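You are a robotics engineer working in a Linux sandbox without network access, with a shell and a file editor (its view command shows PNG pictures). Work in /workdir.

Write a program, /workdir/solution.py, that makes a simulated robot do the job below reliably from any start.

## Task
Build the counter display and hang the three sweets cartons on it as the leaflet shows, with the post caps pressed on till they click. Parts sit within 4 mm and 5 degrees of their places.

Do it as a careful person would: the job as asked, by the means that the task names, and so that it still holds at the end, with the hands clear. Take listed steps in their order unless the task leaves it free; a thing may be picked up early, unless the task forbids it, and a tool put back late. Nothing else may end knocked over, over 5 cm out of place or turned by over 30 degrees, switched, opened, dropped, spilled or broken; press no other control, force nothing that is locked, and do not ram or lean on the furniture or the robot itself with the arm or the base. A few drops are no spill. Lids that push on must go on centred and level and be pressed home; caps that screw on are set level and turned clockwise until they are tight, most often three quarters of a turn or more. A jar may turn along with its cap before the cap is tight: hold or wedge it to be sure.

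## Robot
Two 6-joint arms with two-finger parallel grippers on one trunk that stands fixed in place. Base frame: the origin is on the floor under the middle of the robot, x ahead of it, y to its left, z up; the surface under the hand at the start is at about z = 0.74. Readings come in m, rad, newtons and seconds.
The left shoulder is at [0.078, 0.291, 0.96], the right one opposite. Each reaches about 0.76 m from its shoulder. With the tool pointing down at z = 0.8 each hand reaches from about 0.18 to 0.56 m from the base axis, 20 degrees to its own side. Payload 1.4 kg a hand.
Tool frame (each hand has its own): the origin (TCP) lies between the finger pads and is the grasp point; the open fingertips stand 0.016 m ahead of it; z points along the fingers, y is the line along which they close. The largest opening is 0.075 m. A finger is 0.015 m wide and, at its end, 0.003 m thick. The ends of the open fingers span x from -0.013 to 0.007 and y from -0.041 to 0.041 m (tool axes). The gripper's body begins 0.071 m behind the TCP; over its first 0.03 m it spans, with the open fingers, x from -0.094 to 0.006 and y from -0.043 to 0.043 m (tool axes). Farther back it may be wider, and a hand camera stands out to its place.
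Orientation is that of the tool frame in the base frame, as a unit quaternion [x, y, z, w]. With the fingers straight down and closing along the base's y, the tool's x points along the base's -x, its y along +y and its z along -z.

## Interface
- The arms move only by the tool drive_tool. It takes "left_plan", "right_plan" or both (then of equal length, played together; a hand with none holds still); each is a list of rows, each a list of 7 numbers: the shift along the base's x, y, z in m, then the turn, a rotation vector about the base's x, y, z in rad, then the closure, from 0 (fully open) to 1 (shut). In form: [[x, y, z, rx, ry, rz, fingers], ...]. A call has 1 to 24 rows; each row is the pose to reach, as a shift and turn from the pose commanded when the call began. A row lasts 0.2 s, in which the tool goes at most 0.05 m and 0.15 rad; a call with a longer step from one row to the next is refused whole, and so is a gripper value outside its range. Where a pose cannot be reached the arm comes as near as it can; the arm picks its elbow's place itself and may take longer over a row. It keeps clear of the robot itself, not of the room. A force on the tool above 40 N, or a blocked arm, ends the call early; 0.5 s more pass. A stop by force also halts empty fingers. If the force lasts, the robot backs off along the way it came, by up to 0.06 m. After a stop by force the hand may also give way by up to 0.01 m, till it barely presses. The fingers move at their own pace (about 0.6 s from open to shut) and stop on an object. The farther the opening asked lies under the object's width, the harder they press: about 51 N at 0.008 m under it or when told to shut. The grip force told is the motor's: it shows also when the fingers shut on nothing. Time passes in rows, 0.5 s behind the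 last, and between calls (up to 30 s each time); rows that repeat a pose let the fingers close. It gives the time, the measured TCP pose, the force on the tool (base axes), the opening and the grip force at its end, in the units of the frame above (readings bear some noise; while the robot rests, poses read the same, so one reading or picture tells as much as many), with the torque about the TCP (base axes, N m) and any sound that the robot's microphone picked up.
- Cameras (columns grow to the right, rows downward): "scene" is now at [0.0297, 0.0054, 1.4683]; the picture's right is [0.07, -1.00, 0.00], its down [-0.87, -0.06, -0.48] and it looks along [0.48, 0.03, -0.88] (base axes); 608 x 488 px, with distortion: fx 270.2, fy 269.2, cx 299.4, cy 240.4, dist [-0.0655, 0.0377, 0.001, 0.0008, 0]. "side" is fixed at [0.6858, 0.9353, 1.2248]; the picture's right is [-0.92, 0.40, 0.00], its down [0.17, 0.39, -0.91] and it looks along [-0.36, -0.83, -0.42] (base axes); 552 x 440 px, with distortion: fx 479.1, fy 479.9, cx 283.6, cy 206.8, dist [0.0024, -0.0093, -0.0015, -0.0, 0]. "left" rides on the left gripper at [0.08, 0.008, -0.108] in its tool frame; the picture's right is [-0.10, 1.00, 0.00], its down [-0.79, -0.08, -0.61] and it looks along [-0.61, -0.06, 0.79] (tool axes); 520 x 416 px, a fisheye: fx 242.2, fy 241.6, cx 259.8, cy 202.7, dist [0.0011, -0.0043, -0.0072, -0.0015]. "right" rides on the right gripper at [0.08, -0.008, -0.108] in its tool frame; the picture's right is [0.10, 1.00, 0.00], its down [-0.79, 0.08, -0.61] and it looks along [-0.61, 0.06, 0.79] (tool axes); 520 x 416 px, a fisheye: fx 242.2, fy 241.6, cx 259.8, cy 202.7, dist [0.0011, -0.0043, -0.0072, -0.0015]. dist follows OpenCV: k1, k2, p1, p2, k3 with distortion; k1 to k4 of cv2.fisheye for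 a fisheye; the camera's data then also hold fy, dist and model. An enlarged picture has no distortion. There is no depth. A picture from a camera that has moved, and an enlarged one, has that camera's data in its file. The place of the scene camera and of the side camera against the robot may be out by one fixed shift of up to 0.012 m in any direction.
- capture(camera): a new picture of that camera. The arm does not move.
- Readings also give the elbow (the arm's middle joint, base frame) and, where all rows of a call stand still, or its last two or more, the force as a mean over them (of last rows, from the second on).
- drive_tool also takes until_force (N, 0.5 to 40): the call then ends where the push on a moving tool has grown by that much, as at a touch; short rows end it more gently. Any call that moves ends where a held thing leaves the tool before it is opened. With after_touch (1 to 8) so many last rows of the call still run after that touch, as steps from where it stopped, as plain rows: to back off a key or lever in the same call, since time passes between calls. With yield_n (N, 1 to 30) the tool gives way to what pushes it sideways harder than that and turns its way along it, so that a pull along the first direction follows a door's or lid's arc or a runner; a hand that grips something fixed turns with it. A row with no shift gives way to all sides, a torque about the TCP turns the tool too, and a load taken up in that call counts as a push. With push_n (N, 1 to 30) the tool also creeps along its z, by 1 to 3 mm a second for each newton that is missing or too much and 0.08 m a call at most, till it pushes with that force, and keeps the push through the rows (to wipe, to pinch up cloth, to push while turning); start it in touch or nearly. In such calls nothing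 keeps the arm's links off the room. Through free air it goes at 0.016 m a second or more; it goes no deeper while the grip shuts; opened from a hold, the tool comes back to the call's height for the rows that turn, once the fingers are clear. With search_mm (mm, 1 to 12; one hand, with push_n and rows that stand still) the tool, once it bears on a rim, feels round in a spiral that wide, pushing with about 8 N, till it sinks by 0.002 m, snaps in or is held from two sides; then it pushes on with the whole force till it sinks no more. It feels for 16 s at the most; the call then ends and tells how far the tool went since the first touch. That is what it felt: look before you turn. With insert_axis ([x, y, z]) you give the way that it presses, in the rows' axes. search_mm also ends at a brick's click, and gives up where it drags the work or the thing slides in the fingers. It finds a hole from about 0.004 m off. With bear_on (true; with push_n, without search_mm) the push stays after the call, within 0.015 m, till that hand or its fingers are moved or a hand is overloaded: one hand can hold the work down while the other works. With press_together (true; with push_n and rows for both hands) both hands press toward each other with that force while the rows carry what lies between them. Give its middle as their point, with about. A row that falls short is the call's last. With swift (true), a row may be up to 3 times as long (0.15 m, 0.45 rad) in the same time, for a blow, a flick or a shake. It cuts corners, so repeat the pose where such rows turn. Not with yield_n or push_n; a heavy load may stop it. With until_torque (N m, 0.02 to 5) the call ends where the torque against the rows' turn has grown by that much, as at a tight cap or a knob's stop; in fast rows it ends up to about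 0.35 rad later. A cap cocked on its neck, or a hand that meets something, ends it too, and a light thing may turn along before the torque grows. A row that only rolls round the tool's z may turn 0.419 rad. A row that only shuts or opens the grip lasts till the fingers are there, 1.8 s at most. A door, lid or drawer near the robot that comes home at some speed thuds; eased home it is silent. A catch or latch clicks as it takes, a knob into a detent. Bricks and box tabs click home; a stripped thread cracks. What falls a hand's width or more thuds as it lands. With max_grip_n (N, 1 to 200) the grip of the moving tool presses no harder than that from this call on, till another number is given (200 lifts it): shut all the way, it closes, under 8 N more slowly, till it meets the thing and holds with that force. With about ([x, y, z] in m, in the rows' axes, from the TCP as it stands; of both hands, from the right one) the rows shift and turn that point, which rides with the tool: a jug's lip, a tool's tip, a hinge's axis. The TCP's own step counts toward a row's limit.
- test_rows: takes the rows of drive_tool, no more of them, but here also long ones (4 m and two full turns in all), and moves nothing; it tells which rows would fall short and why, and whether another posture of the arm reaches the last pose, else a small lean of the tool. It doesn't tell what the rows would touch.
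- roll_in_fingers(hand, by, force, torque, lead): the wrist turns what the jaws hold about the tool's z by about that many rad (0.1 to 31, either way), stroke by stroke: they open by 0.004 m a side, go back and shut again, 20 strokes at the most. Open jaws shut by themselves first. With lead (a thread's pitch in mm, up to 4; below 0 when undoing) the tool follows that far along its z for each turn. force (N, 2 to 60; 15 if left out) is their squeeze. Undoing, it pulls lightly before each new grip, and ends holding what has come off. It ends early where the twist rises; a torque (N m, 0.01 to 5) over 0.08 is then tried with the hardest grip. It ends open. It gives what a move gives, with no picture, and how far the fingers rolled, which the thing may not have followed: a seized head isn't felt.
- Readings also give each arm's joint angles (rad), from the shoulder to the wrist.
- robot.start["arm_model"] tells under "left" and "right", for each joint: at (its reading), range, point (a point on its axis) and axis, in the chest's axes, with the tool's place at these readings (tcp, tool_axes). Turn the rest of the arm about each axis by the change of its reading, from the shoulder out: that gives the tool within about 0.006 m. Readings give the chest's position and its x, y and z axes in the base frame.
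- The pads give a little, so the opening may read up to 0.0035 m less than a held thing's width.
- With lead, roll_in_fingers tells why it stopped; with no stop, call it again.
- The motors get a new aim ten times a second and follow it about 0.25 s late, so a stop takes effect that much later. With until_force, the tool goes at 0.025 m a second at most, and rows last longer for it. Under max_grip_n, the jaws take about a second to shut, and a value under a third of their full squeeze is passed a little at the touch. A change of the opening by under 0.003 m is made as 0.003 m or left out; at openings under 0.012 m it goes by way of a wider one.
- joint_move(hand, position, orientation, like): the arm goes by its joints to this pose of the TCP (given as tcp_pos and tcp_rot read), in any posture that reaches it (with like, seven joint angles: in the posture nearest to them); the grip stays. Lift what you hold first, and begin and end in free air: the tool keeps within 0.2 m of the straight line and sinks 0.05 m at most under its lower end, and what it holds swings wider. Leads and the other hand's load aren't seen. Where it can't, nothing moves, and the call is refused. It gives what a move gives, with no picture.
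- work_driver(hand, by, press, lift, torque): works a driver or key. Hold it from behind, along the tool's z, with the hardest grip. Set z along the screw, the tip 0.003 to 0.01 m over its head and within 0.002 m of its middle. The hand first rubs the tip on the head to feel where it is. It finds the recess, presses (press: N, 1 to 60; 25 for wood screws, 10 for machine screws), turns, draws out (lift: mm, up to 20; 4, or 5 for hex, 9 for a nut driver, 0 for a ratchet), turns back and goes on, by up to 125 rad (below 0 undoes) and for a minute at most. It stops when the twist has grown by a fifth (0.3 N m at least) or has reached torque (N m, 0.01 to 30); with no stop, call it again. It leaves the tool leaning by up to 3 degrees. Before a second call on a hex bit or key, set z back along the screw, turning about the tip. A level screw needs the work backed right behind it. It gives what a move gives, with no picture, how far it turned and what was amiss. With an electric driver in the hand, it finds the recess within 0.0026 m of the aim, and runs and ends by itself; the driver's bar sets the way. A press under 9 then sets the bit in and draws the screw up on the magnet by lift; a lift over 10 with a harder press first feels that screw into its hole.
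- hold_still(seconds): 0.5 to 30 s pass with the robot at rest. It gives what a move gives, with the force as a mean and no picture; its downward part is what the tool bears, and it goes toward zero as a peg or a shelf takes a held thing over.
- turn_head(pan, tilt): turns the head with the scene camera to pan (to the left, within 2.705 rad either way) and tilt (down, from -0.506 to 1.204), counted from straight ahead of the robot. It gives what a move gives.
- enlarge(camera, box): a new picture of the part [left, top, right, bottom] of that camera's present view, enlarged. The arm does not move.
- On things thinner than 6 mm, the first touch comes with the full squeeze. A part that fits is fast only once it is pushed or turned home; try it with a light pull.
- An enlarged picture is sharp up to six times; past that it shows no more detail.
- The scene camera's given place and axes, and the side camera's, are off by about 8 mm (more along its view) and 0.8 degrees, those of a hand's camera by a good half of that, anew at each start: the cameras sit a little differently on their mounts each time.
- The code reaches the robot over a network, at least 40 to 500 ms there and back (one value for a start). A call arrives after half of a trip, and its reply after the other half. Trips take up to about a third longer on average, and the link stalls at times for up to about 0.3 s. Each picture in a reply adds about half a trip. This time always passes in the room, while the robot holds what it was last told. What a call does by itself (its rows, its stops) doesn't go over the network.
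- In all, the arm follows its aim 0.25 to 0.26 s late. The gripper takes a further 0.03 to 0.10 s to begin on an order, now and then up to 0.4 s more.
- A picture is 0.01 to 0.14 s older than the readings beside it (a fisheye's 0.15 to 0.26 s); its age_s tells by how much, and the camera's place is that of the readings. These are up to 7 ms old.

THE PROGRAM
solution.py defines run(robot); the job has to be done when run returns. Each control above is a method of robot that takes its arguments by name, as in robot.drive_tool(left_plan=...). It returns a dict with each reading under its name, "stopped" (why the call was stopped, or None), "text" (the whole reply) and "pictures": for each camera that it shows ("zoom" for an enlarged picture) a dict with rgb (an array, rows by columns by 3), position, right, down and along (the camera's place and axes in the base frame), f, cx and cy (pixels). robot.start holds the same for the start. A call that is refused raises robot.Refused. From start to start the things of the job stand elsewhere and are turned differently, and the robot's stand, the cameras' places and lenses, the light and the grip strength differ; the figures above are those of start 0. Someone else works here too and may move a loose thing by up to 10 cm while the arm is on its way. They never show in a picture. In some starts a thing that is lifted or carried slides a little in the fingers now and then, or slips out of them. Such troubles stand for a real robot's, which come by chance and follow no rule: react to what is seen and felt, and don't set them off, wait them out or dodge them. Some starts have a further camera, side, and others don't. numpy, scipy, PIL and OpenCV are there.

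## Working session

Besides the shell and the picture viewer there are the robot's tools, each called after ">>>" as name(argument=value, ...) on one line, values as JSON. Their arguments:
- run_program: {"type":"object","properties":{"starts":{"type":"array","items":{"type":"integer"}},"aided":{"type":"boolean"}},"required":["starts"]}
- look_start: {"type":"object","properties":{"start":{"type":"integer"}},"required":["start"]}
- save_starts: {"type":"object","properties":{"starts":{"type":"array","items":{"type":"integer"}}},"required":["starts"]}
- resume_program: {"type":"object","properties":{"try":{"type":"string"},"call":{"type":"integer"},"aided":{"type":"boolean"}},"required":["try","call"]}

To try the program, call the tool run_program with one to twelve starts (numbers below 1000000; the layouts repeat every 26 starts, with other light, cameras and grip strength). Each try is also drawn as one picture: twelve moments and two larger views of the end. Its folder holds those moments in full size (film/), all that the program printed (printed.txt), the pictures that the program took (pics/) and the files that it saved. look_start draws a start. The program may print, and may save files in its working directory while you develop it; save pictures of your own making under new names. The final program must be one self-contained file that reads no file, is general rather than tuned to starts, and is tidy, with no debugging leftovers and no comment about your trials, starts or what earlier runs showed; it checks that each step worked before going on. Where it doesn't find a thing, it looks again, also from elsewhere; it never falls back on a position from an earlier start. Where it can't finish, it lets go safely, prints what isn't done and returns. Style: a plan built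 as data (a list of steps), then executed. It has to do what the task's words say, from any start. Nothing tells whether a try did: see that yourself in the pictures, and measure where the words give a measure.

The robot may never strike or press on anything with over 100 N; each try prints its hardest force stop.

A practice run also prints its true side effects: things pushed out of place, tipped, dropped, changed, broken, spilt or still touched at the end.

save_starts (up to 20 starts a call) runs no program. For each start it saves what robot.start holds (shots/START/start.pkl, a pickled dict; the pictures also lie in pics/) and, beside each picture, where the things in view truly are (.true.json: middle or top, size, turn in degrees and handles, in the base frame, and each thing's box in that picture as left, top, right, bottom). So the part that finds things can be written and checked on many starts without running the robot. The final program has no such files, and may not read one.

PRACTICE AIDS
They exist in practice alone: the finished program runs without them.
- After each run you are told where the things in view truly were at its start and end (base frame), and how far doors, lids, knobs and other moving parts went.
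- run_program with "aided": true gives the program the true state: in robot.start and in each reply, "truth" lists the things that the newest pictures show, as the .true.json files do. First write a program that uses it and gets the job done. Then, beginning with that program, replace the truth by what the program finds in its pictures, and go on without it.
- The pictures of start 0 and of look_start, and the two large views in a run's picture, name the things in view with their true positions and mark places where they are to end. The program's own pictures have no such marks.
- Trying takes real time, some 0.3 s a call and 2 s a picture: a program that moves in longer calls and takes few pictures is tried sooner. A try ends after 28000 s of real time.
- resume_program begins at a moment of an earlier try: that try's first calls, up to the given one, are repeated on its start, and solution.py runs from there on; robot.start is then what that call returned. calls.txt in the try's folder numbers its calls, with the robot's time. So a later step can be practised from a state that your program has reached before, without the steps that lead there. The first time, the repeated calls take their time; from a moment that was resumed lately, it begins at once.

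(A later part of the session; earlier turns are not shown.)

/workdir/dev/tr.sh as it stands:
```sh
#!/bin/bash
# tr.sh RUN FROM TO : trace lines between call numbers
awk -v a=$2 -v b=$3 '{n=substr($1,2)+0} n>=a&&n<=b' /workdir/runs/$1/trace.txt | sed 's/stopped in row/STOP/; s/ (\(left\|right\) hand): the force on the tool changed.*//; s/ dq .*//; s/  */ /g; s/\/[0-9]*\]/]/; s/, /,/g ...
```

```bash
cd /workdir; dev/tr.sh 031_start302 140 330 150 | grep -v "miss\|MEM\|look0\|drive" | head -32
```

```text
[144 0] STATE 3 call 144
[153 0] found notched pegboard None v1.00 m0.60(t3) v1.00 m0.51(t5) v1.00 m0.40(t4)
[153 0] look for notched pegboard left 0.47 [62. 36. 16.] [ 42. 172. 179.]
[157 277] found notched pegboard [48.0,29.0,53.0] ERR[-0.4,-0.6,0.6] yaw0 tilt 0/0 v1.00 m0.74(t0) v1.00 m0.60(t1) v1.00 m0.37(t3)
[158 289] leg notched pegboard 7.6 left at [3.0,-35.0,93.0] z [0.5,0.0,-0.87] w49 -> rack notched [60.0,315.0,0.0]
[163 296] found notched pegboard None v-3.02 m0.70(t0) v-3.02 m0.70(t0) v-3.02 m0.70(t0)
[163 296] TROUBLE the notched pegboard is not where it was 
[166 305] kit 0.58 0.57 [0.5 0.2 0. 0. 0. 0.1]
[174 305] found notched pegboard None v1.00 m0.55(t3) v1.00 m0.51(t5) v1.00 m0.38(t5)
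[174 305] look for notched pegboard left 0.54 [62. 36. 16.] [ 95. 43. 171.]
[179 322] found notched pegboard [48.0,29.0,53.0] ERR[-0.2,-0.5,0.5] yaw-0 tilt 0/0 v1.00 m0.70(t0) v1.00 m0.70(t0) v1.00 m0.62(t1)
[182 342] leg notched pegboard 9.2 left at [-0.0,101.0,63.0] z [-0.0,-0.88,-0.48] w6 -> air [-57.0,-99.0,289.0]
[186 346] found notched pegboard [47.0,29.0,52.0] ERR[-0.5,-1.0,0.2] yaw0 tilt 0/0 v1.00 m0.73(t0) v-0.25 m0.74(t0) v-0.26 m0.74(t0)
[193 357] leg notched pegboard 9.2 left at [-0.0,101.0,63.0] z [-0.0,-0.88,-0.48] w6 -> air [-57.0,-99.0,289.0]
[206 381] TROUBLE the notched pegboard slipped out of the right hand 
[212 396] kit 0.60 0.60 [0.4 0.1 0. 0. 0. 0. ]
[220 396] found notched pegboard None v1.00 m0.14(t5) v0.56 m0.29(t79) v0.56 m0.29(t79)
[220 396] look for notched pegboard right 0.49 [-106. -60. 16.] [-43. -65. 165.]
[225 413] hunch 0.2 [-25. -93. 158.]
[225 413] found notched pegboard None v1.00 m0.19(t5) v0.39 m0.52(t84) v0.40 m0.49(t86)
[225 413] look for notched pegboard right 0.33 [ 62. -84. 16.] [ 1. 2. 181.]
[228 425] found notched pegboard None v1.00 m0.15(t1) v0.51 m0.34(t90) v1.00 m0.07(t3)
[228 425] look for notched pegboard right 0.37 [ 14. -204. 16.] [-169. -84. 148.]
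[231 444] found notched pegboard None v1.00 m0.15(t1) v0.51 m0.34(t90) v1.00 m0.07(t3)
[231 444] look for notched pegboard right 0.23 [ 14. -204. 16.] [ 84. -495. 183.]
[235 466] found notched pegboard None v1.00 m0.15(t1) v1.00 m0.07(t3) v0.29 m0.34(t91)
[235 466] look for notched pegboard left 0.32 [ 14. -204. 16.] [-95. 239. 81.]
[240 496] found notched pegboard None v1.00 m0.15(t1) v1.00 m0.07(t3) v0.28 m0.34(t91)
[242 524] gone red carton
[250 524] found notched pegboard [-27.0,-56.0,18.0] ERR[20.7,-0.8,-68.3] yaw-1 tilt 89/94 v0.87 m0.48(t92) v0.87 m0.40(t90) v0.85 m0.43(t78)
[250 524] found red carton [-143.0,8.0,17.0] ERR[-0.2,-0.0,-0.0] yaw-0 tilt 90/90 v0.70 m0.68(t90) v0.70 m0.68(t90) v0.70 m0.68(t90)
[250 524] leg notched pegboard 2.8 right at [-10.0,35.0,85.0] z [1.0,0.0,-0.0] w49 -> grooves notched [25.0,0.0,115.0]
```

```bash
cd /workdir; dev/tr.sh 031_start302 186 212 190 | grep -v "MEM" | head -28;  dev/tr.sh 031_start302 250 260 190 | tail -5; ls runs/031_start302/looks | tr '\n' ' ' | cut -c1-400
```

```text
[186 346] look009 l m0.57/511 cam[0.0 -0.6 0.2 -0.1 -0.0 0.1]
[186 346] found notched pegboard [47.0,29.0,52.0] ERR[-0.5,-1.0,0.2] yaw0 tilt 0/0 v1.00 m0.73(t0) v-0.25 m0.74(t0) v-0.26 m0.74(t0)
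[187 352] drive left 8 {'until_force': 12} F [2.0,0.1,0.0] w 0.0189 0.1 
[187 352] miss l 8 [0.1,-1.9,-1.8] [0.0,-0.0,-0.1]
[188 354] miss l 2 [1.0,-0.5,-0.2] [-0.0,-0.1,-0.0]
[189 355] drive left 1 {'max_grip_n': 50.0} F [-1.2,0.5,0.2] w 0.0055 58.4 
[190 357] miss l 6 [0.4,1.6,-4.1] [0.6,0.2,0.0]
[193 357] look011 l m0.59/684 cam[0.3 -1.2 1.0 -0.1 0.0 0.1] | notched q0.68 d[-1.2 0.9 1.1 0.2 -0.8 -0.2] ERR[0.3,-1.0,0.4] yaw-0 tilt 1/1
[193 357] leg notched pegboard 9.2 left at [-0.0,101.0,63.0] z [-0.0,-0.88,-0.48] w6 -> air [-57.0,-99.0,289.0]
[194 363] miss l 17 [2.7,-2.0,0.4] [1.1,-0.2,-0.2]
[197 363] look012 l m0.61/625 cam[1.6 1.1 -0.8 -0.0 0.0 -0.0] | notched q0.71 d[-0.4 -0.0 -7.2 3.6 0.6 -0.0] ERR[0.1,-0.2,0.1] yaw-0 tilt 86/86
[199 371] miss r 29 [0.2,-0.7,0.0] [0.2,0.1,-0.4]
[201 371] look013 r m0.71/175 cam[0.2 -0.1 -0.6 -0.1 -0.1 0.1] | notched q0.85 d[0.5 -0.5 0.1 0.1 0.0 -0.1] ERR[0.7,-0.8,0.4] yaw-0 tilt 86/86
[202 375] drive right 7 {'until_force': 12} F [-0.1,0.2,-0.1] w 0.0636 0.0 
[202 375] miss r 7 [-0.2,-0.8,1.9] [-0.3,-0.2,0.2]
[203 376] miss r 2 [-0.2,0.1,-1.0] [0.1,0.1,0.2]
[204 378] drive right 1 {'max_grip_n': 50.0} F [-0.9,0.2,0.9] w 0.0471 42.4 
[205 379] drive left 1 {} F [-0.7,0.3,-0.5] w 0.0194 0.1 STOP 1 (right hand): the held thing left the tool; the commanded pose is now the measured one heard: thud
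[206 381] miss l 5 [1.4,-2.8,2.5] [0.6,0.2,-0.5]
[206 381] TROUBLE the notched pegboard slipped out of the right hand 
[207 385] miss l 16 [1.6,-0.1,-1.6] [-0.4,-0.3,-0.2]
[208 388] drive right 6 {'until_force': 8} F [0.2,-0.6,-0.3] w 0.0 0.1 
[208 388] miss r 6 [-0.0,1.0,-1.5] [0.0,0.1,0.1]
[211 396] miss r 29 [0.2,-1.6,0.6] [0.1,-0.1,0.2]
[212 396] kit 0.60 0.60 [0.4 0.1 0. 0. 0. 0. ]
[252 542] TROUBLE the right arm did not get through: None 
[254 550] miss r 33 [-8.5,15.2,-27.9] [-2.7,-6.1,2.3]
[255 553] drive right 6 {'until_force': 8} F [-0.6,0.5,-0.8] w 0.0625 0.1 
[255 553] miss r 6 [-0.7,-2.0,0.2] [-0.3,0.1,-0.3]
[256 555] miss r 3 [-0.1,0.6,0.5] [0.4,-0.0,-0.1]
001.jpg 002.jpg 002.pkl 003.jpg 004.jpg 004.pkl 005.jpg 006.jpg 007.jpg 007.pkl 008.jpg 009.jpg 009.pkl 010.jpg 011.jpg 011.pkl 012.jpg 012.pkl 013.jpg 013.pkl 014.jpg 015.jpg 015.pkl 016.jpg 017.jpg 017.pkl 018.jpg 019.jpg 019.pkl 020.jpg 021.jpg 021.pkl 022.jpg 023.jpg 023.pkl 024.jpg 025.jpg 026.jpg 
```

View /workdir/runs/031_start302/film.png

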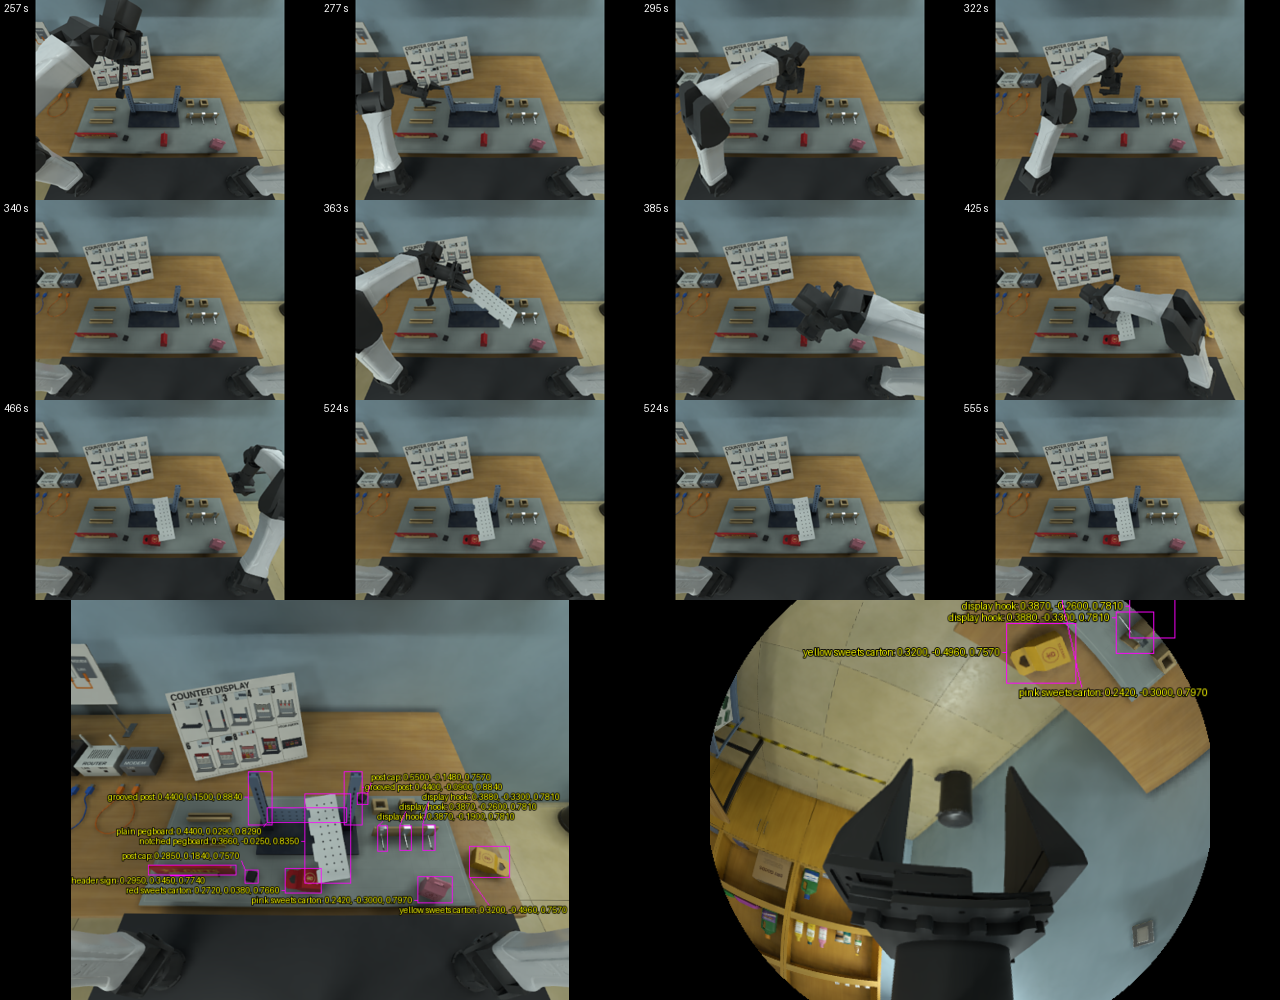

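```bash
cd /workdir; wc -l src/*.py; ls dev | head -100 | tr '\n' ' '
```

```text
   147 src/a_geometry.py
   251 src/b_shapes.py
   763 src/c_planning.py
   234 src/d_vision.py
   490 src/e_finding.py
   354 src/f_robot.py
   730 src/g_job.py
  2969 total
006_start3.pkl 006_start9.pkl __pycache__ b10.py b3.py b4.py b5.py b6.py b7.py b8.py b9.py bench0.py bench1.py bench2.py bench3.py built_021.py cal.py cams3.pkl capdata.py capflip.py capset.py capstat.py crop.py draw.py drops.txt ed.py ex.py f0.py f1.py f2.py f3.py f4.py firstfit.py h1.py h2.py hookset.py j0.py j1.py j2.py j3.py j4.py k0.py k1.py k2.py k3.py kin.py lk.py m.py main_dev.py main_drop.py main_resume.py mdl.py mem.py p0.py p1.py p2.py p3.py postslide.py raw.py rb.py resume.txt show.py src_1030 src_1210 src_1420 src_1640 src_1830 st.py sum.sh t0.py t1.py t10.py t11.py t12.py t13.py t14.py t15.py t16.py t17.py t2.py t20.py t21.py t22.py t23.py t24.py t25.py t26.py t27.py t28.py t29.py t3.py t30.py t31.py t32.py t33.py t34.py t35.py t36.py t37.py t4.py 
```

```bash
cd /workdir; cat src/g_job.py
```

```text
from f_robot import *  # DEV


# ---------------------------------------------------------------- keeping track of the parts

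# Left-hand tool poses in the base frame (mm, then lean, heading and roll in degrees); the right hand's are mirrored.
LOOKOUTS = [(300, 250, 1000, 0, 0, 0), (350, 200, 970, 20, -50, 20), (330, 120, 980, 10, 40, -50), (380, 280, 960, 5, -20, -70)]
FOUND = 0.15


def ball(middle, radius):
    return middle + radius * np.vstack([np.zeros(3), np.eye(3), -np.eye(3)])


def nearest_same(part, T, like):
    """Pose T, turned so that the part looks the same and comes nearest to the pose like."""
    return max((T @ same for same in SAME[part.kind]), key=lambda S: np.trace(S[:3, :3].T @ like[:3, :3]))


def doubt(part, frame, spread):
    """Covariance of a part's pose about its middle, from the spread of its shifts and turns in a frame of its own."""
    middle = inv(frame) @ pose(part.shape.centre)
    J = untwist(inv(middle) @ twist(1e-5 * np.eye(6)) @ middle).T / 1e-5 * spread
    return J @ J.T


def in_fingers(hand):
    return doubt(hand.part, hand.grasp.tool, sigmas(0.8, 0.6) if hand.shown else sigmas((4, 1, 4), (1.2, 5, 1.2)))


def in_place(part):
    """How a part may sit in its fixture or in the display."""
    shift, angle = {"foot": (0.7, 0.15), "post": (0.7, 0.7), "hook": (1.5, 1.5), "cap": (1.5, 2), "carton": (4, 4)}.get(part.kind, (1.5, 1))
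    return doubt(part, np.eye(4), sigmas(shift, angle))


class Eyes:
    """Finds the parts and measures where they are."""

    def __init__(self, rig):
        self.rig, self.world, self.hands = rig, rig.world, rig.hands
        self.earlier = {}       # for each loose part, the views of it since it last moved
        self.lettering = np.nan     # of the sign, as it stood in its rack

    def lookout(self, hand, k):
        x, y, z, lean, heading, roll = LOOKOUTS[k]
        side = hand.arm.side
        T = inv(self.world.kit) @ at(x, side * y, z, rot(Z, side * heading * DEG) @ rot(Y, -lean * DEG) @ rot(Z, side * roll * DEG) @ DOWN)
        q = hand.arm.solve(T)
        return self.look_from(hand, q) if hand.arm.gap(q[None], OPEN, self.world.planes(hand.index))[0] > 0.02 else []

    def look_from(self, hand, q, spots=()):
        self.hands[1 - hand.index].park()
        try:
            hand.travel(q, OPEN)
            return self.rig.look(hand, spots=spots)[1]
        except Trouble:
            hand.withdraw()
            return []

    def survey(self):
        """Finds the head's place and the loose things, and learns each arm's errors."""
        tiles = self.rig.tiles()
        self.rig.fit_head(tiles, sigmas(3, 0.5))
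        views, sign = self.rig.head_views(tiles), self.world.in_seat("rack sign")
        self.lettering = lettering(sign.pose, views, self.world.standing([sign]))
        self.locate_lost(views)
        for hand in self.hands:
            views += [view for k in range(len(LOOKOUTS)) for view in self.lookout(hand, k)]
            hand.park()
        for part in self.world.loose():
            self.recognise(part, views)
        self.locate_lost(views)

    def lost(self):
        return [p for p in self.world.parts if p.pose is None]

    def locate_lost(self, views, enough=FOUND):
        """Looks for each lost part in the seats of its kind, and lying anywhere. Gives the poses that are too doubtful."""
        hunches = {}
        for part in self.lost():
            bodies = self.world.standing()
            seats = self.world.free_seats(part)
            options = [(*confirm(part, self.world.as_built(seat).pose, views, bodies), seat) for seat in seats]
            options = [option for option in options if option[0] > (0.25 if part.shape.radius > 0.1 else FOUND)]
            if not any(score > 2 * FOUND for score, _, _ in options):
                options.append((*search(part, views, bodies), None))
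            score, T, seat = max(options, key=lambda option: option[0])
            if score > enough:
                part.lay(T, seat)
                self.earlier[part] = best_views(views, part.middle, lambda view: 1)
                self.tell_way_round(part, views)
            elif score > FOUND:
                hunches[part] = T
                TRACE.say("hunch", round(score, 2), (1000 * apply(T, part.shape.centre)).round())  # DEV
            TRACE.found(self, part)  # DEV
        return hunches

    def recognise(self, part, views):
        """Finds a loose part anew near where it was; if it is not there, it counts as lost."""
        bodies, earlier = self.world.standing([part]), self.earlier.pop(part, [])
        score, T = identify(part, part.middle, views, bodies)
        if score < 2 * FOUND and (by_edges := confirm(part, part.pose, views, bodies))[0] > 2 * FOUND:
            score, T = by_edges
        if score > FOUND and earlier and norm(apply(T, part.shape.centre) - part.middle) < 7 * MM:
            both, S = identify(part, part.middle, views + earlier, bodies)
            T, earlier = (S, earlier) if both > 0.75 * score else (T, [])
        else:
            earlier = []
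        if score > FOUND:
            kept = T[:3, 2] @ part.pose[:3, 2]
            T = T @ TURNED_OVER[part.kind] if part.belief * kept < -0.3 else T
            part.lay(nearest_same(part, T, part.pose))
            part.belief *= kept**2
            self.earlier[part] = best_views(views + earlier, part.middle, lambda view: 1)
            self.tell_way_round(part, views)
        else:
            part.missed += (part.middle,)
            part.lose()
        TRACE.found(self, part, score, views)  # DEV

    def tell_way_round(self, part, views):
        """Turns a part's pose over if a cap's mouth or the sign's lettering shows that it is so. Tells whether it did."""
        if part.kind not in TURNED_OVER or part.seat and part.seat.mates:
            return False
        bodies, over = self.world.standing([part]), part.pose @ TURNED_OVER[part.kind]
        pro, contra = (hollowness(T, views, bodies) if part.kind == "cap" else 2 * likeness(self.lettering, lettering(T, views, bodies))
                       for T in (part.pose, over))
        belief = part.belief + pro - contra
        part.belief = min(abs(belief), 1.3)
        TRACE.say("way round", "%.2f %.2f %.2f" % (pro, contra, belief), "FLIP" * int(belief < 0))  # DEV
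        if belief < 0:
            part.pose = over
        return belief < 0

    def gone(self, part, view):
        """Whether a view shows bare ground where a loose part should be."""
        if not colour_tells(part, part.middle):
            return False
        projection, vote = view.patch(part, part.middle, self.world.standing([part]))
        return vote[outlines(part.shape, projection @ part.pose[None], vote.shape)[0] > 0].mean() < -0.4

    def glance(self):
        """Looks whether the loose things are still where they were, and finds those that are not."""
        view, = self.rig.head_views([self.rig.capture("scene")])
        moved = [part for part in self.world.loose() if self.gone(part, view)]
        for part in moved:
            TRACE.say("gone", part.name)  # DEV
            part.lose()
        if moved:
            self.find_lost()

    def find_lost(self):
        """Searches from the head, then from the free hands. A doubtful find is taken only when no better one turns up."""
        for hand in self.hands:
            hand.park()
        views = self.rig.head_views(self.rig.tiles())
        for part in self.world.loose():
            if any(self.gone(part, view) for view in views):
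                self.recognise(part, views)
        for _ in range(0 if any(hand.part for hand in self.hands) else 5):
            hunches = self.locate_lost(views, 2 * FOUND)
            if self.lost():
                views += self.look_for(part := self.world.rng.choice(self.lost()), hunches.get(part), views)
        self.locate_lost(views)
        for hand in self.hands:
            hand.park()

    def look_for(self, part, hunch, views):
        """Looks from a hand at where a lost part is likeliest: at a hunch, or near its last place and not yet well seen."""
        points, bodies = np.mgrid[-250:230:24, -540:540:24, 16:17].reshape(3, -1).T * MM, self.world.standing()
        odds = 0.03 + (0 * points[:, 0] if part.last is None else np.exp(-(norm(points[:, :2] - part.last[:2, 3], axis=1) / 0.14) ** 2))
        spot = None if hunch is None else apply(hunch, part.shape.centre)
        if hunch is not None:
            odds += np.exp(-(norm((points - spot)[:, :2], axis=1) / 0.05) ** 2) * 0.03 / part.shape.radius * odds.sum() / 10
        for view in views:
            odds *= 1 - 0.75 * view.clear(points, bodies) * ramp(view.grain(points), 0.3 * part.shape.radius, 0.08 * part.shape.radius)
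        odds *= (planes_of(bodies) @ np.insert(points, 3, 1, axis=1).T).max(1).min(0) > 0
        (q, merit), hand = max(((self.world.vantage(hand.index, hand.calibration.mount, points, odds), hand) for hand in self.hands),
                               key=lambda option: option[0][1])
        TRACE.say("look for", part.name, hand.name, round(merit / odds.sum(), 2), (1000 * points[odds.argmax()]).round(), (1000 * hand.arm.frames(q)[-1][:3, 3]).round())  # DEV
        return self.look_from(hand, q, [ball(points[odds.argmax()], max(0.08, part.shape.radius))])

    def measure(self, hand, part, point):
        """Looks closely at a part that the hand is about to take at point, or has just left."""
        if part.seat.name == "table":
            self.recognise(part, self.rig.look(hand, spots=[ball(part.middle, min(part.shape.radius * 1.4, 0.1))], unsure=[part])[1])
        elif all(self.rig.look(hand, {part: wide * in_place(part)}, [ball(point, 0.04)])[0][part] < SURE for wide in (1, 16)):
            part.lose()
        if part.pose is None:
            raise Trouble(f"the {part.name} is not where it was")

    def check_hold(self, hand, seat=None):
        """Measures how the part sits in the fingers, and where the parts stand that make the seat."""
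        part, mates = hand.part, self.world.mates(seat) if seat else []
        mine = apply(part.pose, part.shape.points)
        spots = [mine[::7]] if part.kind == "post" or not mates else []
        for mate in mates:
            theirs = apply(mate.pose, mate.shape.points)
            apart = norm(mine[:, None] - theirs, axis=2)
            close = apart < apart.min() + 0.022
            spots.append(np.vstack([mine[close.any(1)], theirs[close.any(0)]]))
        for wide, enough in ((1, SURE if hand.shown else 0.42), (1 if hand.shown else 10, 0.36), (1, SURE), (1, SURE)):
            doubts = {part: wide * in_fingers(hand), **{mate: in_place(mate) for mate in mates}}
            before = [mate.pose for mate in mates]
            quality, views = self.rig.look(hand, doubts, spots)
            for mate, T in zip(mates, before):
                mate.pose = mate.pose if self.world.sits_well(mate) else T
            poor = quality[part] < enough
            slid = (part.kind in TELLING_SIDE or poor and wide > 1) and self.seek_in_hand(hand, views, far=poor or not hand.shown)
            if not (poor or slid):
                if part.kind == "post":
                    slide = slot_shift(part.pose, views, self.world.standing([part]))
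                    slide[2, 3] and TRACE.say("slots", slide[2, 3])  # DEV
                    part.pose, hand.grasp = part.pose @ slide, replace(hand.grasp, tool=inv(slide) @ hand.grasp.tool)
                break
            hand.shown = False
        hand.baffled = hand.baffled + 1 if poor else 0
        if poor:
            raise Trouble(f"the {part.name} is not to be made out in the {hand.name} hand")
        return views

    def seek_in_hand(self, hand, views, far):
        """Tries whether the part fits clearly better slid or swung in the fingers, or turned flat to the pads."""
        part, grasp, tool = hand.part, hand.grasp.tool, hand.tool
        closing = grasp[:3, 1]
        flat = Rotation.align_vectors([np.sign(closing) * (np.abs(closing) == np.abs(closing).max())], [closing])[0].as_matrix()
        holds = [grasp, pose(grasp[:3, 3], flat @ grasp[:3, :3])][:1 + (hand.grasp.skew > 4 * DEG)]
        shifts = [(0, 0), (10, 0), (-10, 0), (0, 10), *np.outer((-20, -30, -40), tool[2, [0, 2]])]
        moves = [at(x, 0, z + 8) @ turn(Y, a) @ at(z=-8) for a in (0, -15, 15, -30, 30, -50, 50, -75, 75)[:9 if far else 3]
                 for x, z in shifts[:7 if far and abs(a) < 20 else 1]]
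        bodies = self.world.standing([part])

        def between_pads(start, spread):
            T, match = fit_part(part, start, views, bodies, spread)
            return T, match * (gap(PADS, tool[None], planes_of([(part.shape, T)]))[0] < MM) * ramp(tint(part, T, views, bodies), 0, 0.4)

        present = between_pads(part.pose, sigmas(0.4, 0.4))[1]
        T, match = max((between_pads(tool @ move @ inv(hold), sigmas(4, 5)) for hold in holds for move in moves), key=lambda fit: fit[1])
        better = match > max(0.4, present + 0.07) and not same_pose(part, T, part.pose, 1.5 * MM, 3 * DEG)
        TRACE.say("seek in hand" if better else "holds", "%.2f %.2f" % (present, match), (step_between(part.pose, T) / sigmas(1, 1)).round())  # DEV
        if better:
            part.pose, hand.grasp = T, replace(hand.grasp, tool=inv(T) @ tool)
        return better

    def present(self, hand):
        """Shows a held hook or cap to the head, as the hand's own camera sees it from one side only. Tells whether it moved."""
        part = hand.part
        if hand.shown or part.kind not in TELLING_SIDE:
            return False
        self.hands[1 - hand.index].park()
        hand.travel(self.world.showing(part, hand.grasp, hand.joints, self.rig.head[:3, 3]))
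        TRACE.say("present", part.name)  # DEV
        if self.tell_way_round(part, self.check_hold(hand)):
            hand.grasp = replace(hand.grasp, tool=TURNED_OVER[part.kind] @ hand.grasp.tool)
            self.check_hold(hand)
        hand.shown = True
        return True

    def astride(self, hand, seat):
        """Whether the held hook's lip is behind the board. If it cannot be seen, it is taken to be."""
        hand.shown = False
        with contextlib.suppress(Trouble):
            self.check_hold(hand, seat)
        x, _, z = apply(inv(self.world.as_built(seat).pose) @ hand.part.pose, np.array([5.2, 0, -17]) * MM)
        TRACE.say("astride", (1000 * np.array([x, z])).round(1))  # DEV
        return x > 0 and z < -4 * MM


# ---------------------------------------------------------------- handling the parts

# Shifts (mm) with which one try after another aims at a seat.
NUDGES = [(0, 0), (0, 0), (0, 1), (0, -1), (1, 0), (-1, 0), (1.4, 1.4), (-1.4, -1.4)]
HEADROOM = {"post": 40, "plain": 20, "notched": 20, "sign": 20}


class Handler:
    """Picks parts up, passes them from hand to hand and puts them into seats."""

    def __init__(self, rig, eyes):
        self.rig, self.eyes, self.world, self.hands = rig, eyes, rig.world, rig.hands
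< truncated lines 282-426 >
....4, -2.4):
            TRACE.say("entered", round(hand.above(T) / MM, 1), (1000 * step_between(T, hand.tool)).round(1))  # DEV
            if hand.above(T) < 4 * MM:
                break
            hand.slide(at(0, aside, 11) @ T)
            hand.settle(at(0, aside, 11) @ T, 0.8 * MM, inv(hand.grasp.tool)[None, :3, 3])
            hand.slide(at(y=aside) @ T, step=0.005)

    def press_home(self, part):
        """Presses a cap down on its middle with the shut fingertips, harder and harder, till it clicks."""
        presses = fingertip_presses((0, 0, part.shape.corners[:, 2].max() / MM))
        cost, backs = self.world.reach(part, replace(part.seat, pose=part.pose, way=up(5)), presses)
        best = (cost + presses.cost).argmin()
        if not np.isfinite(cost[best]):
            raise Trouble(f"there is no way to press the {part.name}")
        hand, press, clicks = self.hands[presses.hand[best]], presses[best], self.rig.clicks
        TRACE.say("press", hand.name, press.tool[:3, 2].round(2), press.tool[:3, 0].round(2), cost[best].round(2))  # DEV
        with self.trying(part.pose, press):
            self.hands[1 - hand.index].park()
            hand.travel_to(part.pose @ press.tool @ pose(backs[best]), 0)
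            self.eyes.measure(hand, part, part.middle)
            T = self.world.as_built(part.seat).pose @ press.tool
            hand.slide(at(z=10) @ T)
            hand.settle(at(z=10) @ T, MM)
            hand.slide(T, step=0.005)
            for force in (7, 13, 17, 21, 25, 30):
                hand.press(T, force)
                TRACE.say("cap", force, (1000 * step_between(T, hand.tool)).round(1), hand.reading("force"))  # DEV
                part.clicked = self.rig.clicks > clicks
                if part.clicked or norm((hand.tool - T)[:2, 3]) > 7 * MM:
                    break
            hand.press(T, 0)
            hand.slide(at(z=10) @ T, T @ pose(backs[best]))
            self.eyes.measure(hand, part, part.middle)
            if not part.clicked:
                raise Trouble(f"the {part.name} did not click")

    def put(self, hand, leg):
        """Brings the held part into a seat, lets go, backs off and looks at it."""
        part, seat, clicks = hand.part, leg.seat, self.rig.clicks
        back = self.world.reach(part, seat, leg.grasp[None])[1][0]
        self.hands[1 - hand.index].park()
        hand.travel_to(self.with_headroom(hand, self.world.as_built(seat).poses()[-1] @ hand.grasp.tool))
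        for nudge in NUDGES:
            way = self.line_up(hand, seat, nudge)
            if self.enter(hand, seat, way):
                break
            hand.slide(*way[-2::-1])
            hand.shown = False
        else:
            raise Trouble(f"the {part.name} does not go into place")
        hand.let_go()
        seat, part.clicked = SEATS.get(seat.name, seat), self.rig.clicks > clicks
        part.lay(nearest_same(part, self.world.as_built(seat).pose, seat.pose), seat)
        point = hand.tool[:3, 3]
        hand.slide(hand.tool @ pose(back), step=0.008)
        self.eyes.measure(hand, part, point)

    def route(self, part, goal, without=()):
        hand = self.holder(part)
        return self.world.route(part, hand.grasp[None] if hand else self.world.pickups(part, without), goal, without)

    def bring(self, part, goal, leg=None):
        """Takes a part to the goal seat, by way of other seats or the other hand where one grasp will not do."""
        for _ in range(12):
            if hand := self.holder(part):
                self.eyes.present(hand)
            if not leg or hand and not (hand.index == leg.grasp.hand
                                        and same_pose(part, inv(hand.grasp.tool), inv(leg.grasp.tool), 2 * MM, 3 * DEG)):
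                planned, leg = leg, self.route(part, goal)
                if planned and planned.final and leg and not leg.final:
                    self.world.failures.append((planned.grasp.hand, planned.seat.pose @ planned.grasp.tool))
            TRACE.leg(self, part, leg)  # DEV
            if leg is None:
                raise Trouble(f"no way to bring the {part.name} there")
            if not hand:
                with self.trying(part.pose, leg.grasp):
                    self.pick(self.hands[leg.grasp.hand], part, leg.grasp)
                leg = leg if self.holder(part) else None
            elif leg.taker is not None:
                with self.trying(leg.seat.pose, leg.taker):
                    self.hand_over(hand, leg)
            else:
                with self.trying(leg.seat.pose, leg.grasp):
                    self.put(hand, leg)
                if leg.final:
                    return
                leg = None
        raise Trouble(f"the {part.name} does not get any nearer")

    def get_rid(self, hand):
        """Puts down whatever the hand holds, wherever it can. A part that is not to be made out is set on the mat by feel."""
        if not hand.part:
            return
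        bolder, blind = replace(hand.grasp, leeway=4 * hand.grasp.leeway), hand.baffled > 1
        leg = self.world.riddance(hand.part, hand.grasp, blind) or self.world.riddance(hand.part, bolder, blind)
        if leg is None:
            raise Trouble(f"there is nowhere to put the {hand.part.name} down")
        with self.trying(leg.seat.pose, leg.grasp):
            if blind:
                self.hands[1 - hand.index].park()
                hand.travel_to(self.with_headroom(hand, leg.seat.poses()[-1] @ hand.grasp.tool))
                hand.unload()
            else:
                self.put(hand, leg)


# ---------------------------------------------------------------- the job

@dataclass(frozen=True)
class Step:
    words: str
    kind: str
    goal: str
    colour: str = None
    action: str = "place"

    def takes(self, part):
        return part.kind == self.kind and self.colour in (None, part.colour)


PLAN = [
    Step("the left post into the foot", "post", "socket 0"),
    Step("the right post into the foot", "post", "socket 1"),
    Step("the plain pegboard into the grooves", "plain", "grooves plain"),
    Step("the notched pegboard into the grooves", "notched", "grooves notched"),
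    Step("the left hook into its notch", "hook", "notch 0"),
    Step("the middle hook into its notch", "hook", "notch 1"),
    Step("the right hook into its notch", "hook", "notch 2"),
    Step("the sign into the grooves", "sign", "grooves sign"),
    Step("the left cap onto its post", "cap", "top 0"),
    Step("the left cap pressed till it clicks", "cap", "top 0", action="press"),
    Step("the right cap onto its post", "cap", "top 1"),
    Step("the right cap pressed till it clicks", "cap", "top 1", action="press"),
    Step("the red carton onto the left hook", "carton", "peg 0", "red"),
    Step("the yellow carton onto the middle hook", "carton", "peg 1", "yellow"),
    Step("the pink carton onto the right hook", "carton", "peg 2", "pink"),
]
MOST_SETBACKS = 8


class Job:
    def __init__(self, robot, plan):
        self.plan, self.finished, self.checks = plan, set(), collections.Counter()
        self.rig = Rig(robot)
        self.world, self.hands = self.rig.world, self.rig.hands
        self.eyes = Eyes(self.rig)
        self.handler = Handler(self.rig, self.eyes)
        self.world.parts += [Part(f"{step.colour} carton", "carton", None, None, step.colour) for step in plan if step.colour]
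        self.world.parts += [Part("cap", "cap", None, None, "black") for step in plan if step.action == "press"]

    def is_done(self, step):
        part = self.world.in_seat(step.goal)
        return part and (part.clicked if step.action == "press" else step in self.finished)

    def undone(self):
        return [step for step in self.plan if not self.is_done(step)]

    def goal_of(self, part):
        steps = [step for step in self.plan if step.takes(part)]
        return SEATS[min(steps, key=lambda step: norm(SEATS[step.goal].pose[:3, 3] - part.middle)).goal]

    def put_aside(self, part, helps=lambda: True):
        """Moves a loose part to a better place, one at which helps() holds."""
        T, seat = part.pose, part.seat
        for leg in self.world.asides(part, self.goal_of(part)):
            part.lay(leg.seat.pose)
            good = helps()
            part.lay(T, seat)
            if good:
                self.handler.bring(part, leg.seat, leg)
                return True
        return False

    def clear_behind(self):
        """Moves the loose things that the display would shut in, each when it is easiest to get at."""
        for part in self.world.loose():
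            if part.kind in SET_DOWN and part.middle[0] > -0.06 and (later := self.world.built().hardship(part)) > 2.8:
                now, soon = self.world.hardship(part), self.world.built(["post"]).hardship(part)
                TRACE.say("behind", part.name, "%.1f %.1f %.1f" % (now, soon, later))  # DEV
                if now < later - 0.7 and (now < soon + 0.3 or all(self.world.in_seat(f"socket {i}") for i in (0, 1))):
                    self.put_aside(part)

    def clear_way(self, part, goal):
        """Moves a loose thing that stands in the way of a part."""
        others = [p for p in self.world.loose() if p is not part and p.kind in SET_DOWN]
        others.sort(key=lambda p: min(norm(p.middle - part.middle), norm(p.middle - goal.pose[:3, 3])))
        for count in (1, 2, 3):
            for group in itertools.combinations(others[:5 - count // 2], count):
                if self.handler.route(part, goal, group):
                    for blocker in group:
                        TRACE.say("blocker", blocker.name)  # DEV
                        if self.put_aside(blocker, lambda: self.handler.route(part, goal, [p for p in group if p is not blocker])):
                            return
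        raise Trouble(f"there is no way to get at the {part.name}")

    def candidates(self, step):
        """The parts that could be used for a step, the handiest first."""
        used = [self.world.in_seat(other.goal) for other in self.finished if other is not step]
        spare = [p for p in self.world.parts if step.takes(p) and p not in used]
        if all(p.pose is None for p in spare):
            self.eyes.find_lost()
        spare = [p for p in spare if p.pose is not None]
        if not spare:
            raise Trouble(f"no {step.kind} is to be found")
        return sorted(spare, key=lambda p: (p is not self.world.in_seat(step.goal), self.handler.holder(p) is None, -p.middle[1]))

    def place(self, step):
        """Works on bringing a part to its seat. The step is finished only once the part has been seen to sit well."""
        goal, part = SEATS[step.goal], self.world.in_seat(step.goal)
        self.finished.discard(step)
        if part and step.takes(part):
            self.checks[step] += 1
            TRACE.say("sits", part.name, (step_between(self.world.as_built(part.seat).pose @ pose(part.shape.centre), nearest_same(part, part.pose, part.seat.pose) @ pose(part.shape.centre)) / sigmas(1, 1)).round(1))  # DEV
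            if self.world.sits_well(part) or self.checks[step] > 3:
                return self.finished.add(step)
        for hand in self.hands:
            if hand.part and (hand.baffled > 1 or not step.takes(hand.part)):
                self.handler.get_rid(hand)
        self.eyes.glance()
        if step.kind in ("post", "plain") and not any(hand.part for hand in self.hands):
            self.clear_behind()
        parts = self.candidates(step)
        if self.world.in_seat(step.goal) is not part:
            return
        for part in parts:
            if leg := self.handler.route(part, goal):
                return self.handler.bring(part, goal, leg)
            if hand := self.handler.holder(part):
                return self.handler.get_rid(hand)
        self.clear_way(parts[0], goal)

    def press(self, step):
        """Presses a cap home. After two tries without a click it is first set on anew."""
        part = self.world.in_seat(step.goal)
        self.checks[step] += 1
        if self.checks[step] % 3 == 0:
            self.handler.bring(part, SEATS[step.goal])
        else:
            self.handler.press_home(part)

    def inspect(self):
        """Looks the finished display over from the head. The parts that rest on all the others tell for them."""
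        for hand in self.hands:
            hand.park()
        views = self.rig.head_views([self.rig.enlarge("scene", self.rig.head_picture, apply(inv(self.rig.head), ball(at(z=140)[:3, 3], 0.15)))])
        for part in [p for p in self.world.parts if p.kind in ("sign", "cap", "carton")]:
            score = confirm(part, part.pose, views, self.world.standing([part]))[0]
            TRACE.found(self, part)  # DEV
            if score < FOUND:
                part.lose()
                raise Trouble(f"the {part.name} is no longer in its place")

    def recover(self):
        """Gets the free hands clear, looks at the kit and at what is held, and finds what has been lost."""
        for hand in self.hands:
            hand.withdraw()
        self.rig.follow_kit()
        for hand in self.hands:
            hand.shown = False
            if hand.part and not hand.baffled:
                with contextlib.suppress(Trouble):
                    self.handler.secure(hand)
        if self.eyes.lost():
            self.eyes.find_lost()

    def execute(self):
        """Does the first step that is still to do, again and again, and gives up after too many setbacks on one."""
        setbacks = collections.Counter()
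        chores = [self.eyes.survey]
        while max(setbacks.values(), default=0) < MOST_SETBACKS:
            step = next(iter(self.undone()), None)
            try:
                if chores:
                    chores.pop()()
                elif step:
                    setbacks[step] or TRACE.save(self, str(self.plan.index(step)))  # DEV
                    setbacks[step] += 0.5
                    getattr(self, step.action)(step)
                else:
                    return self.inspect()
            except Exception as trouble:
                print(f"Setback: {trouble}.")
                TRACE.say("TROUBLE", trouble, "" if isinstance(trouble, Trouble) else "BUG " + __import__("traceback").format_exc())  # DEV
                setbacks[step] += 0.5
                self.world.seed += 1
                chores.append(self.recover)

    def leave(self):
        """Puts down what is held and takes the hands away."""
        for hand in self.hands:
            for action in [self.handler.get_rid] * 3 + [Hand.unload] + [Hand.withdraw] * 2:
                with contextlib.suppress(Trouble):
                    action(hand)


def run(robot):
    try:
        job = Job(robot, PLAN)
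    except Trouble as trouble:
        return print(f"Nothing is done: {trouble}.")
    job.execute()
    job.leave()
    for step in job.undone():
        print(f"Not done: {step.words}.")
```

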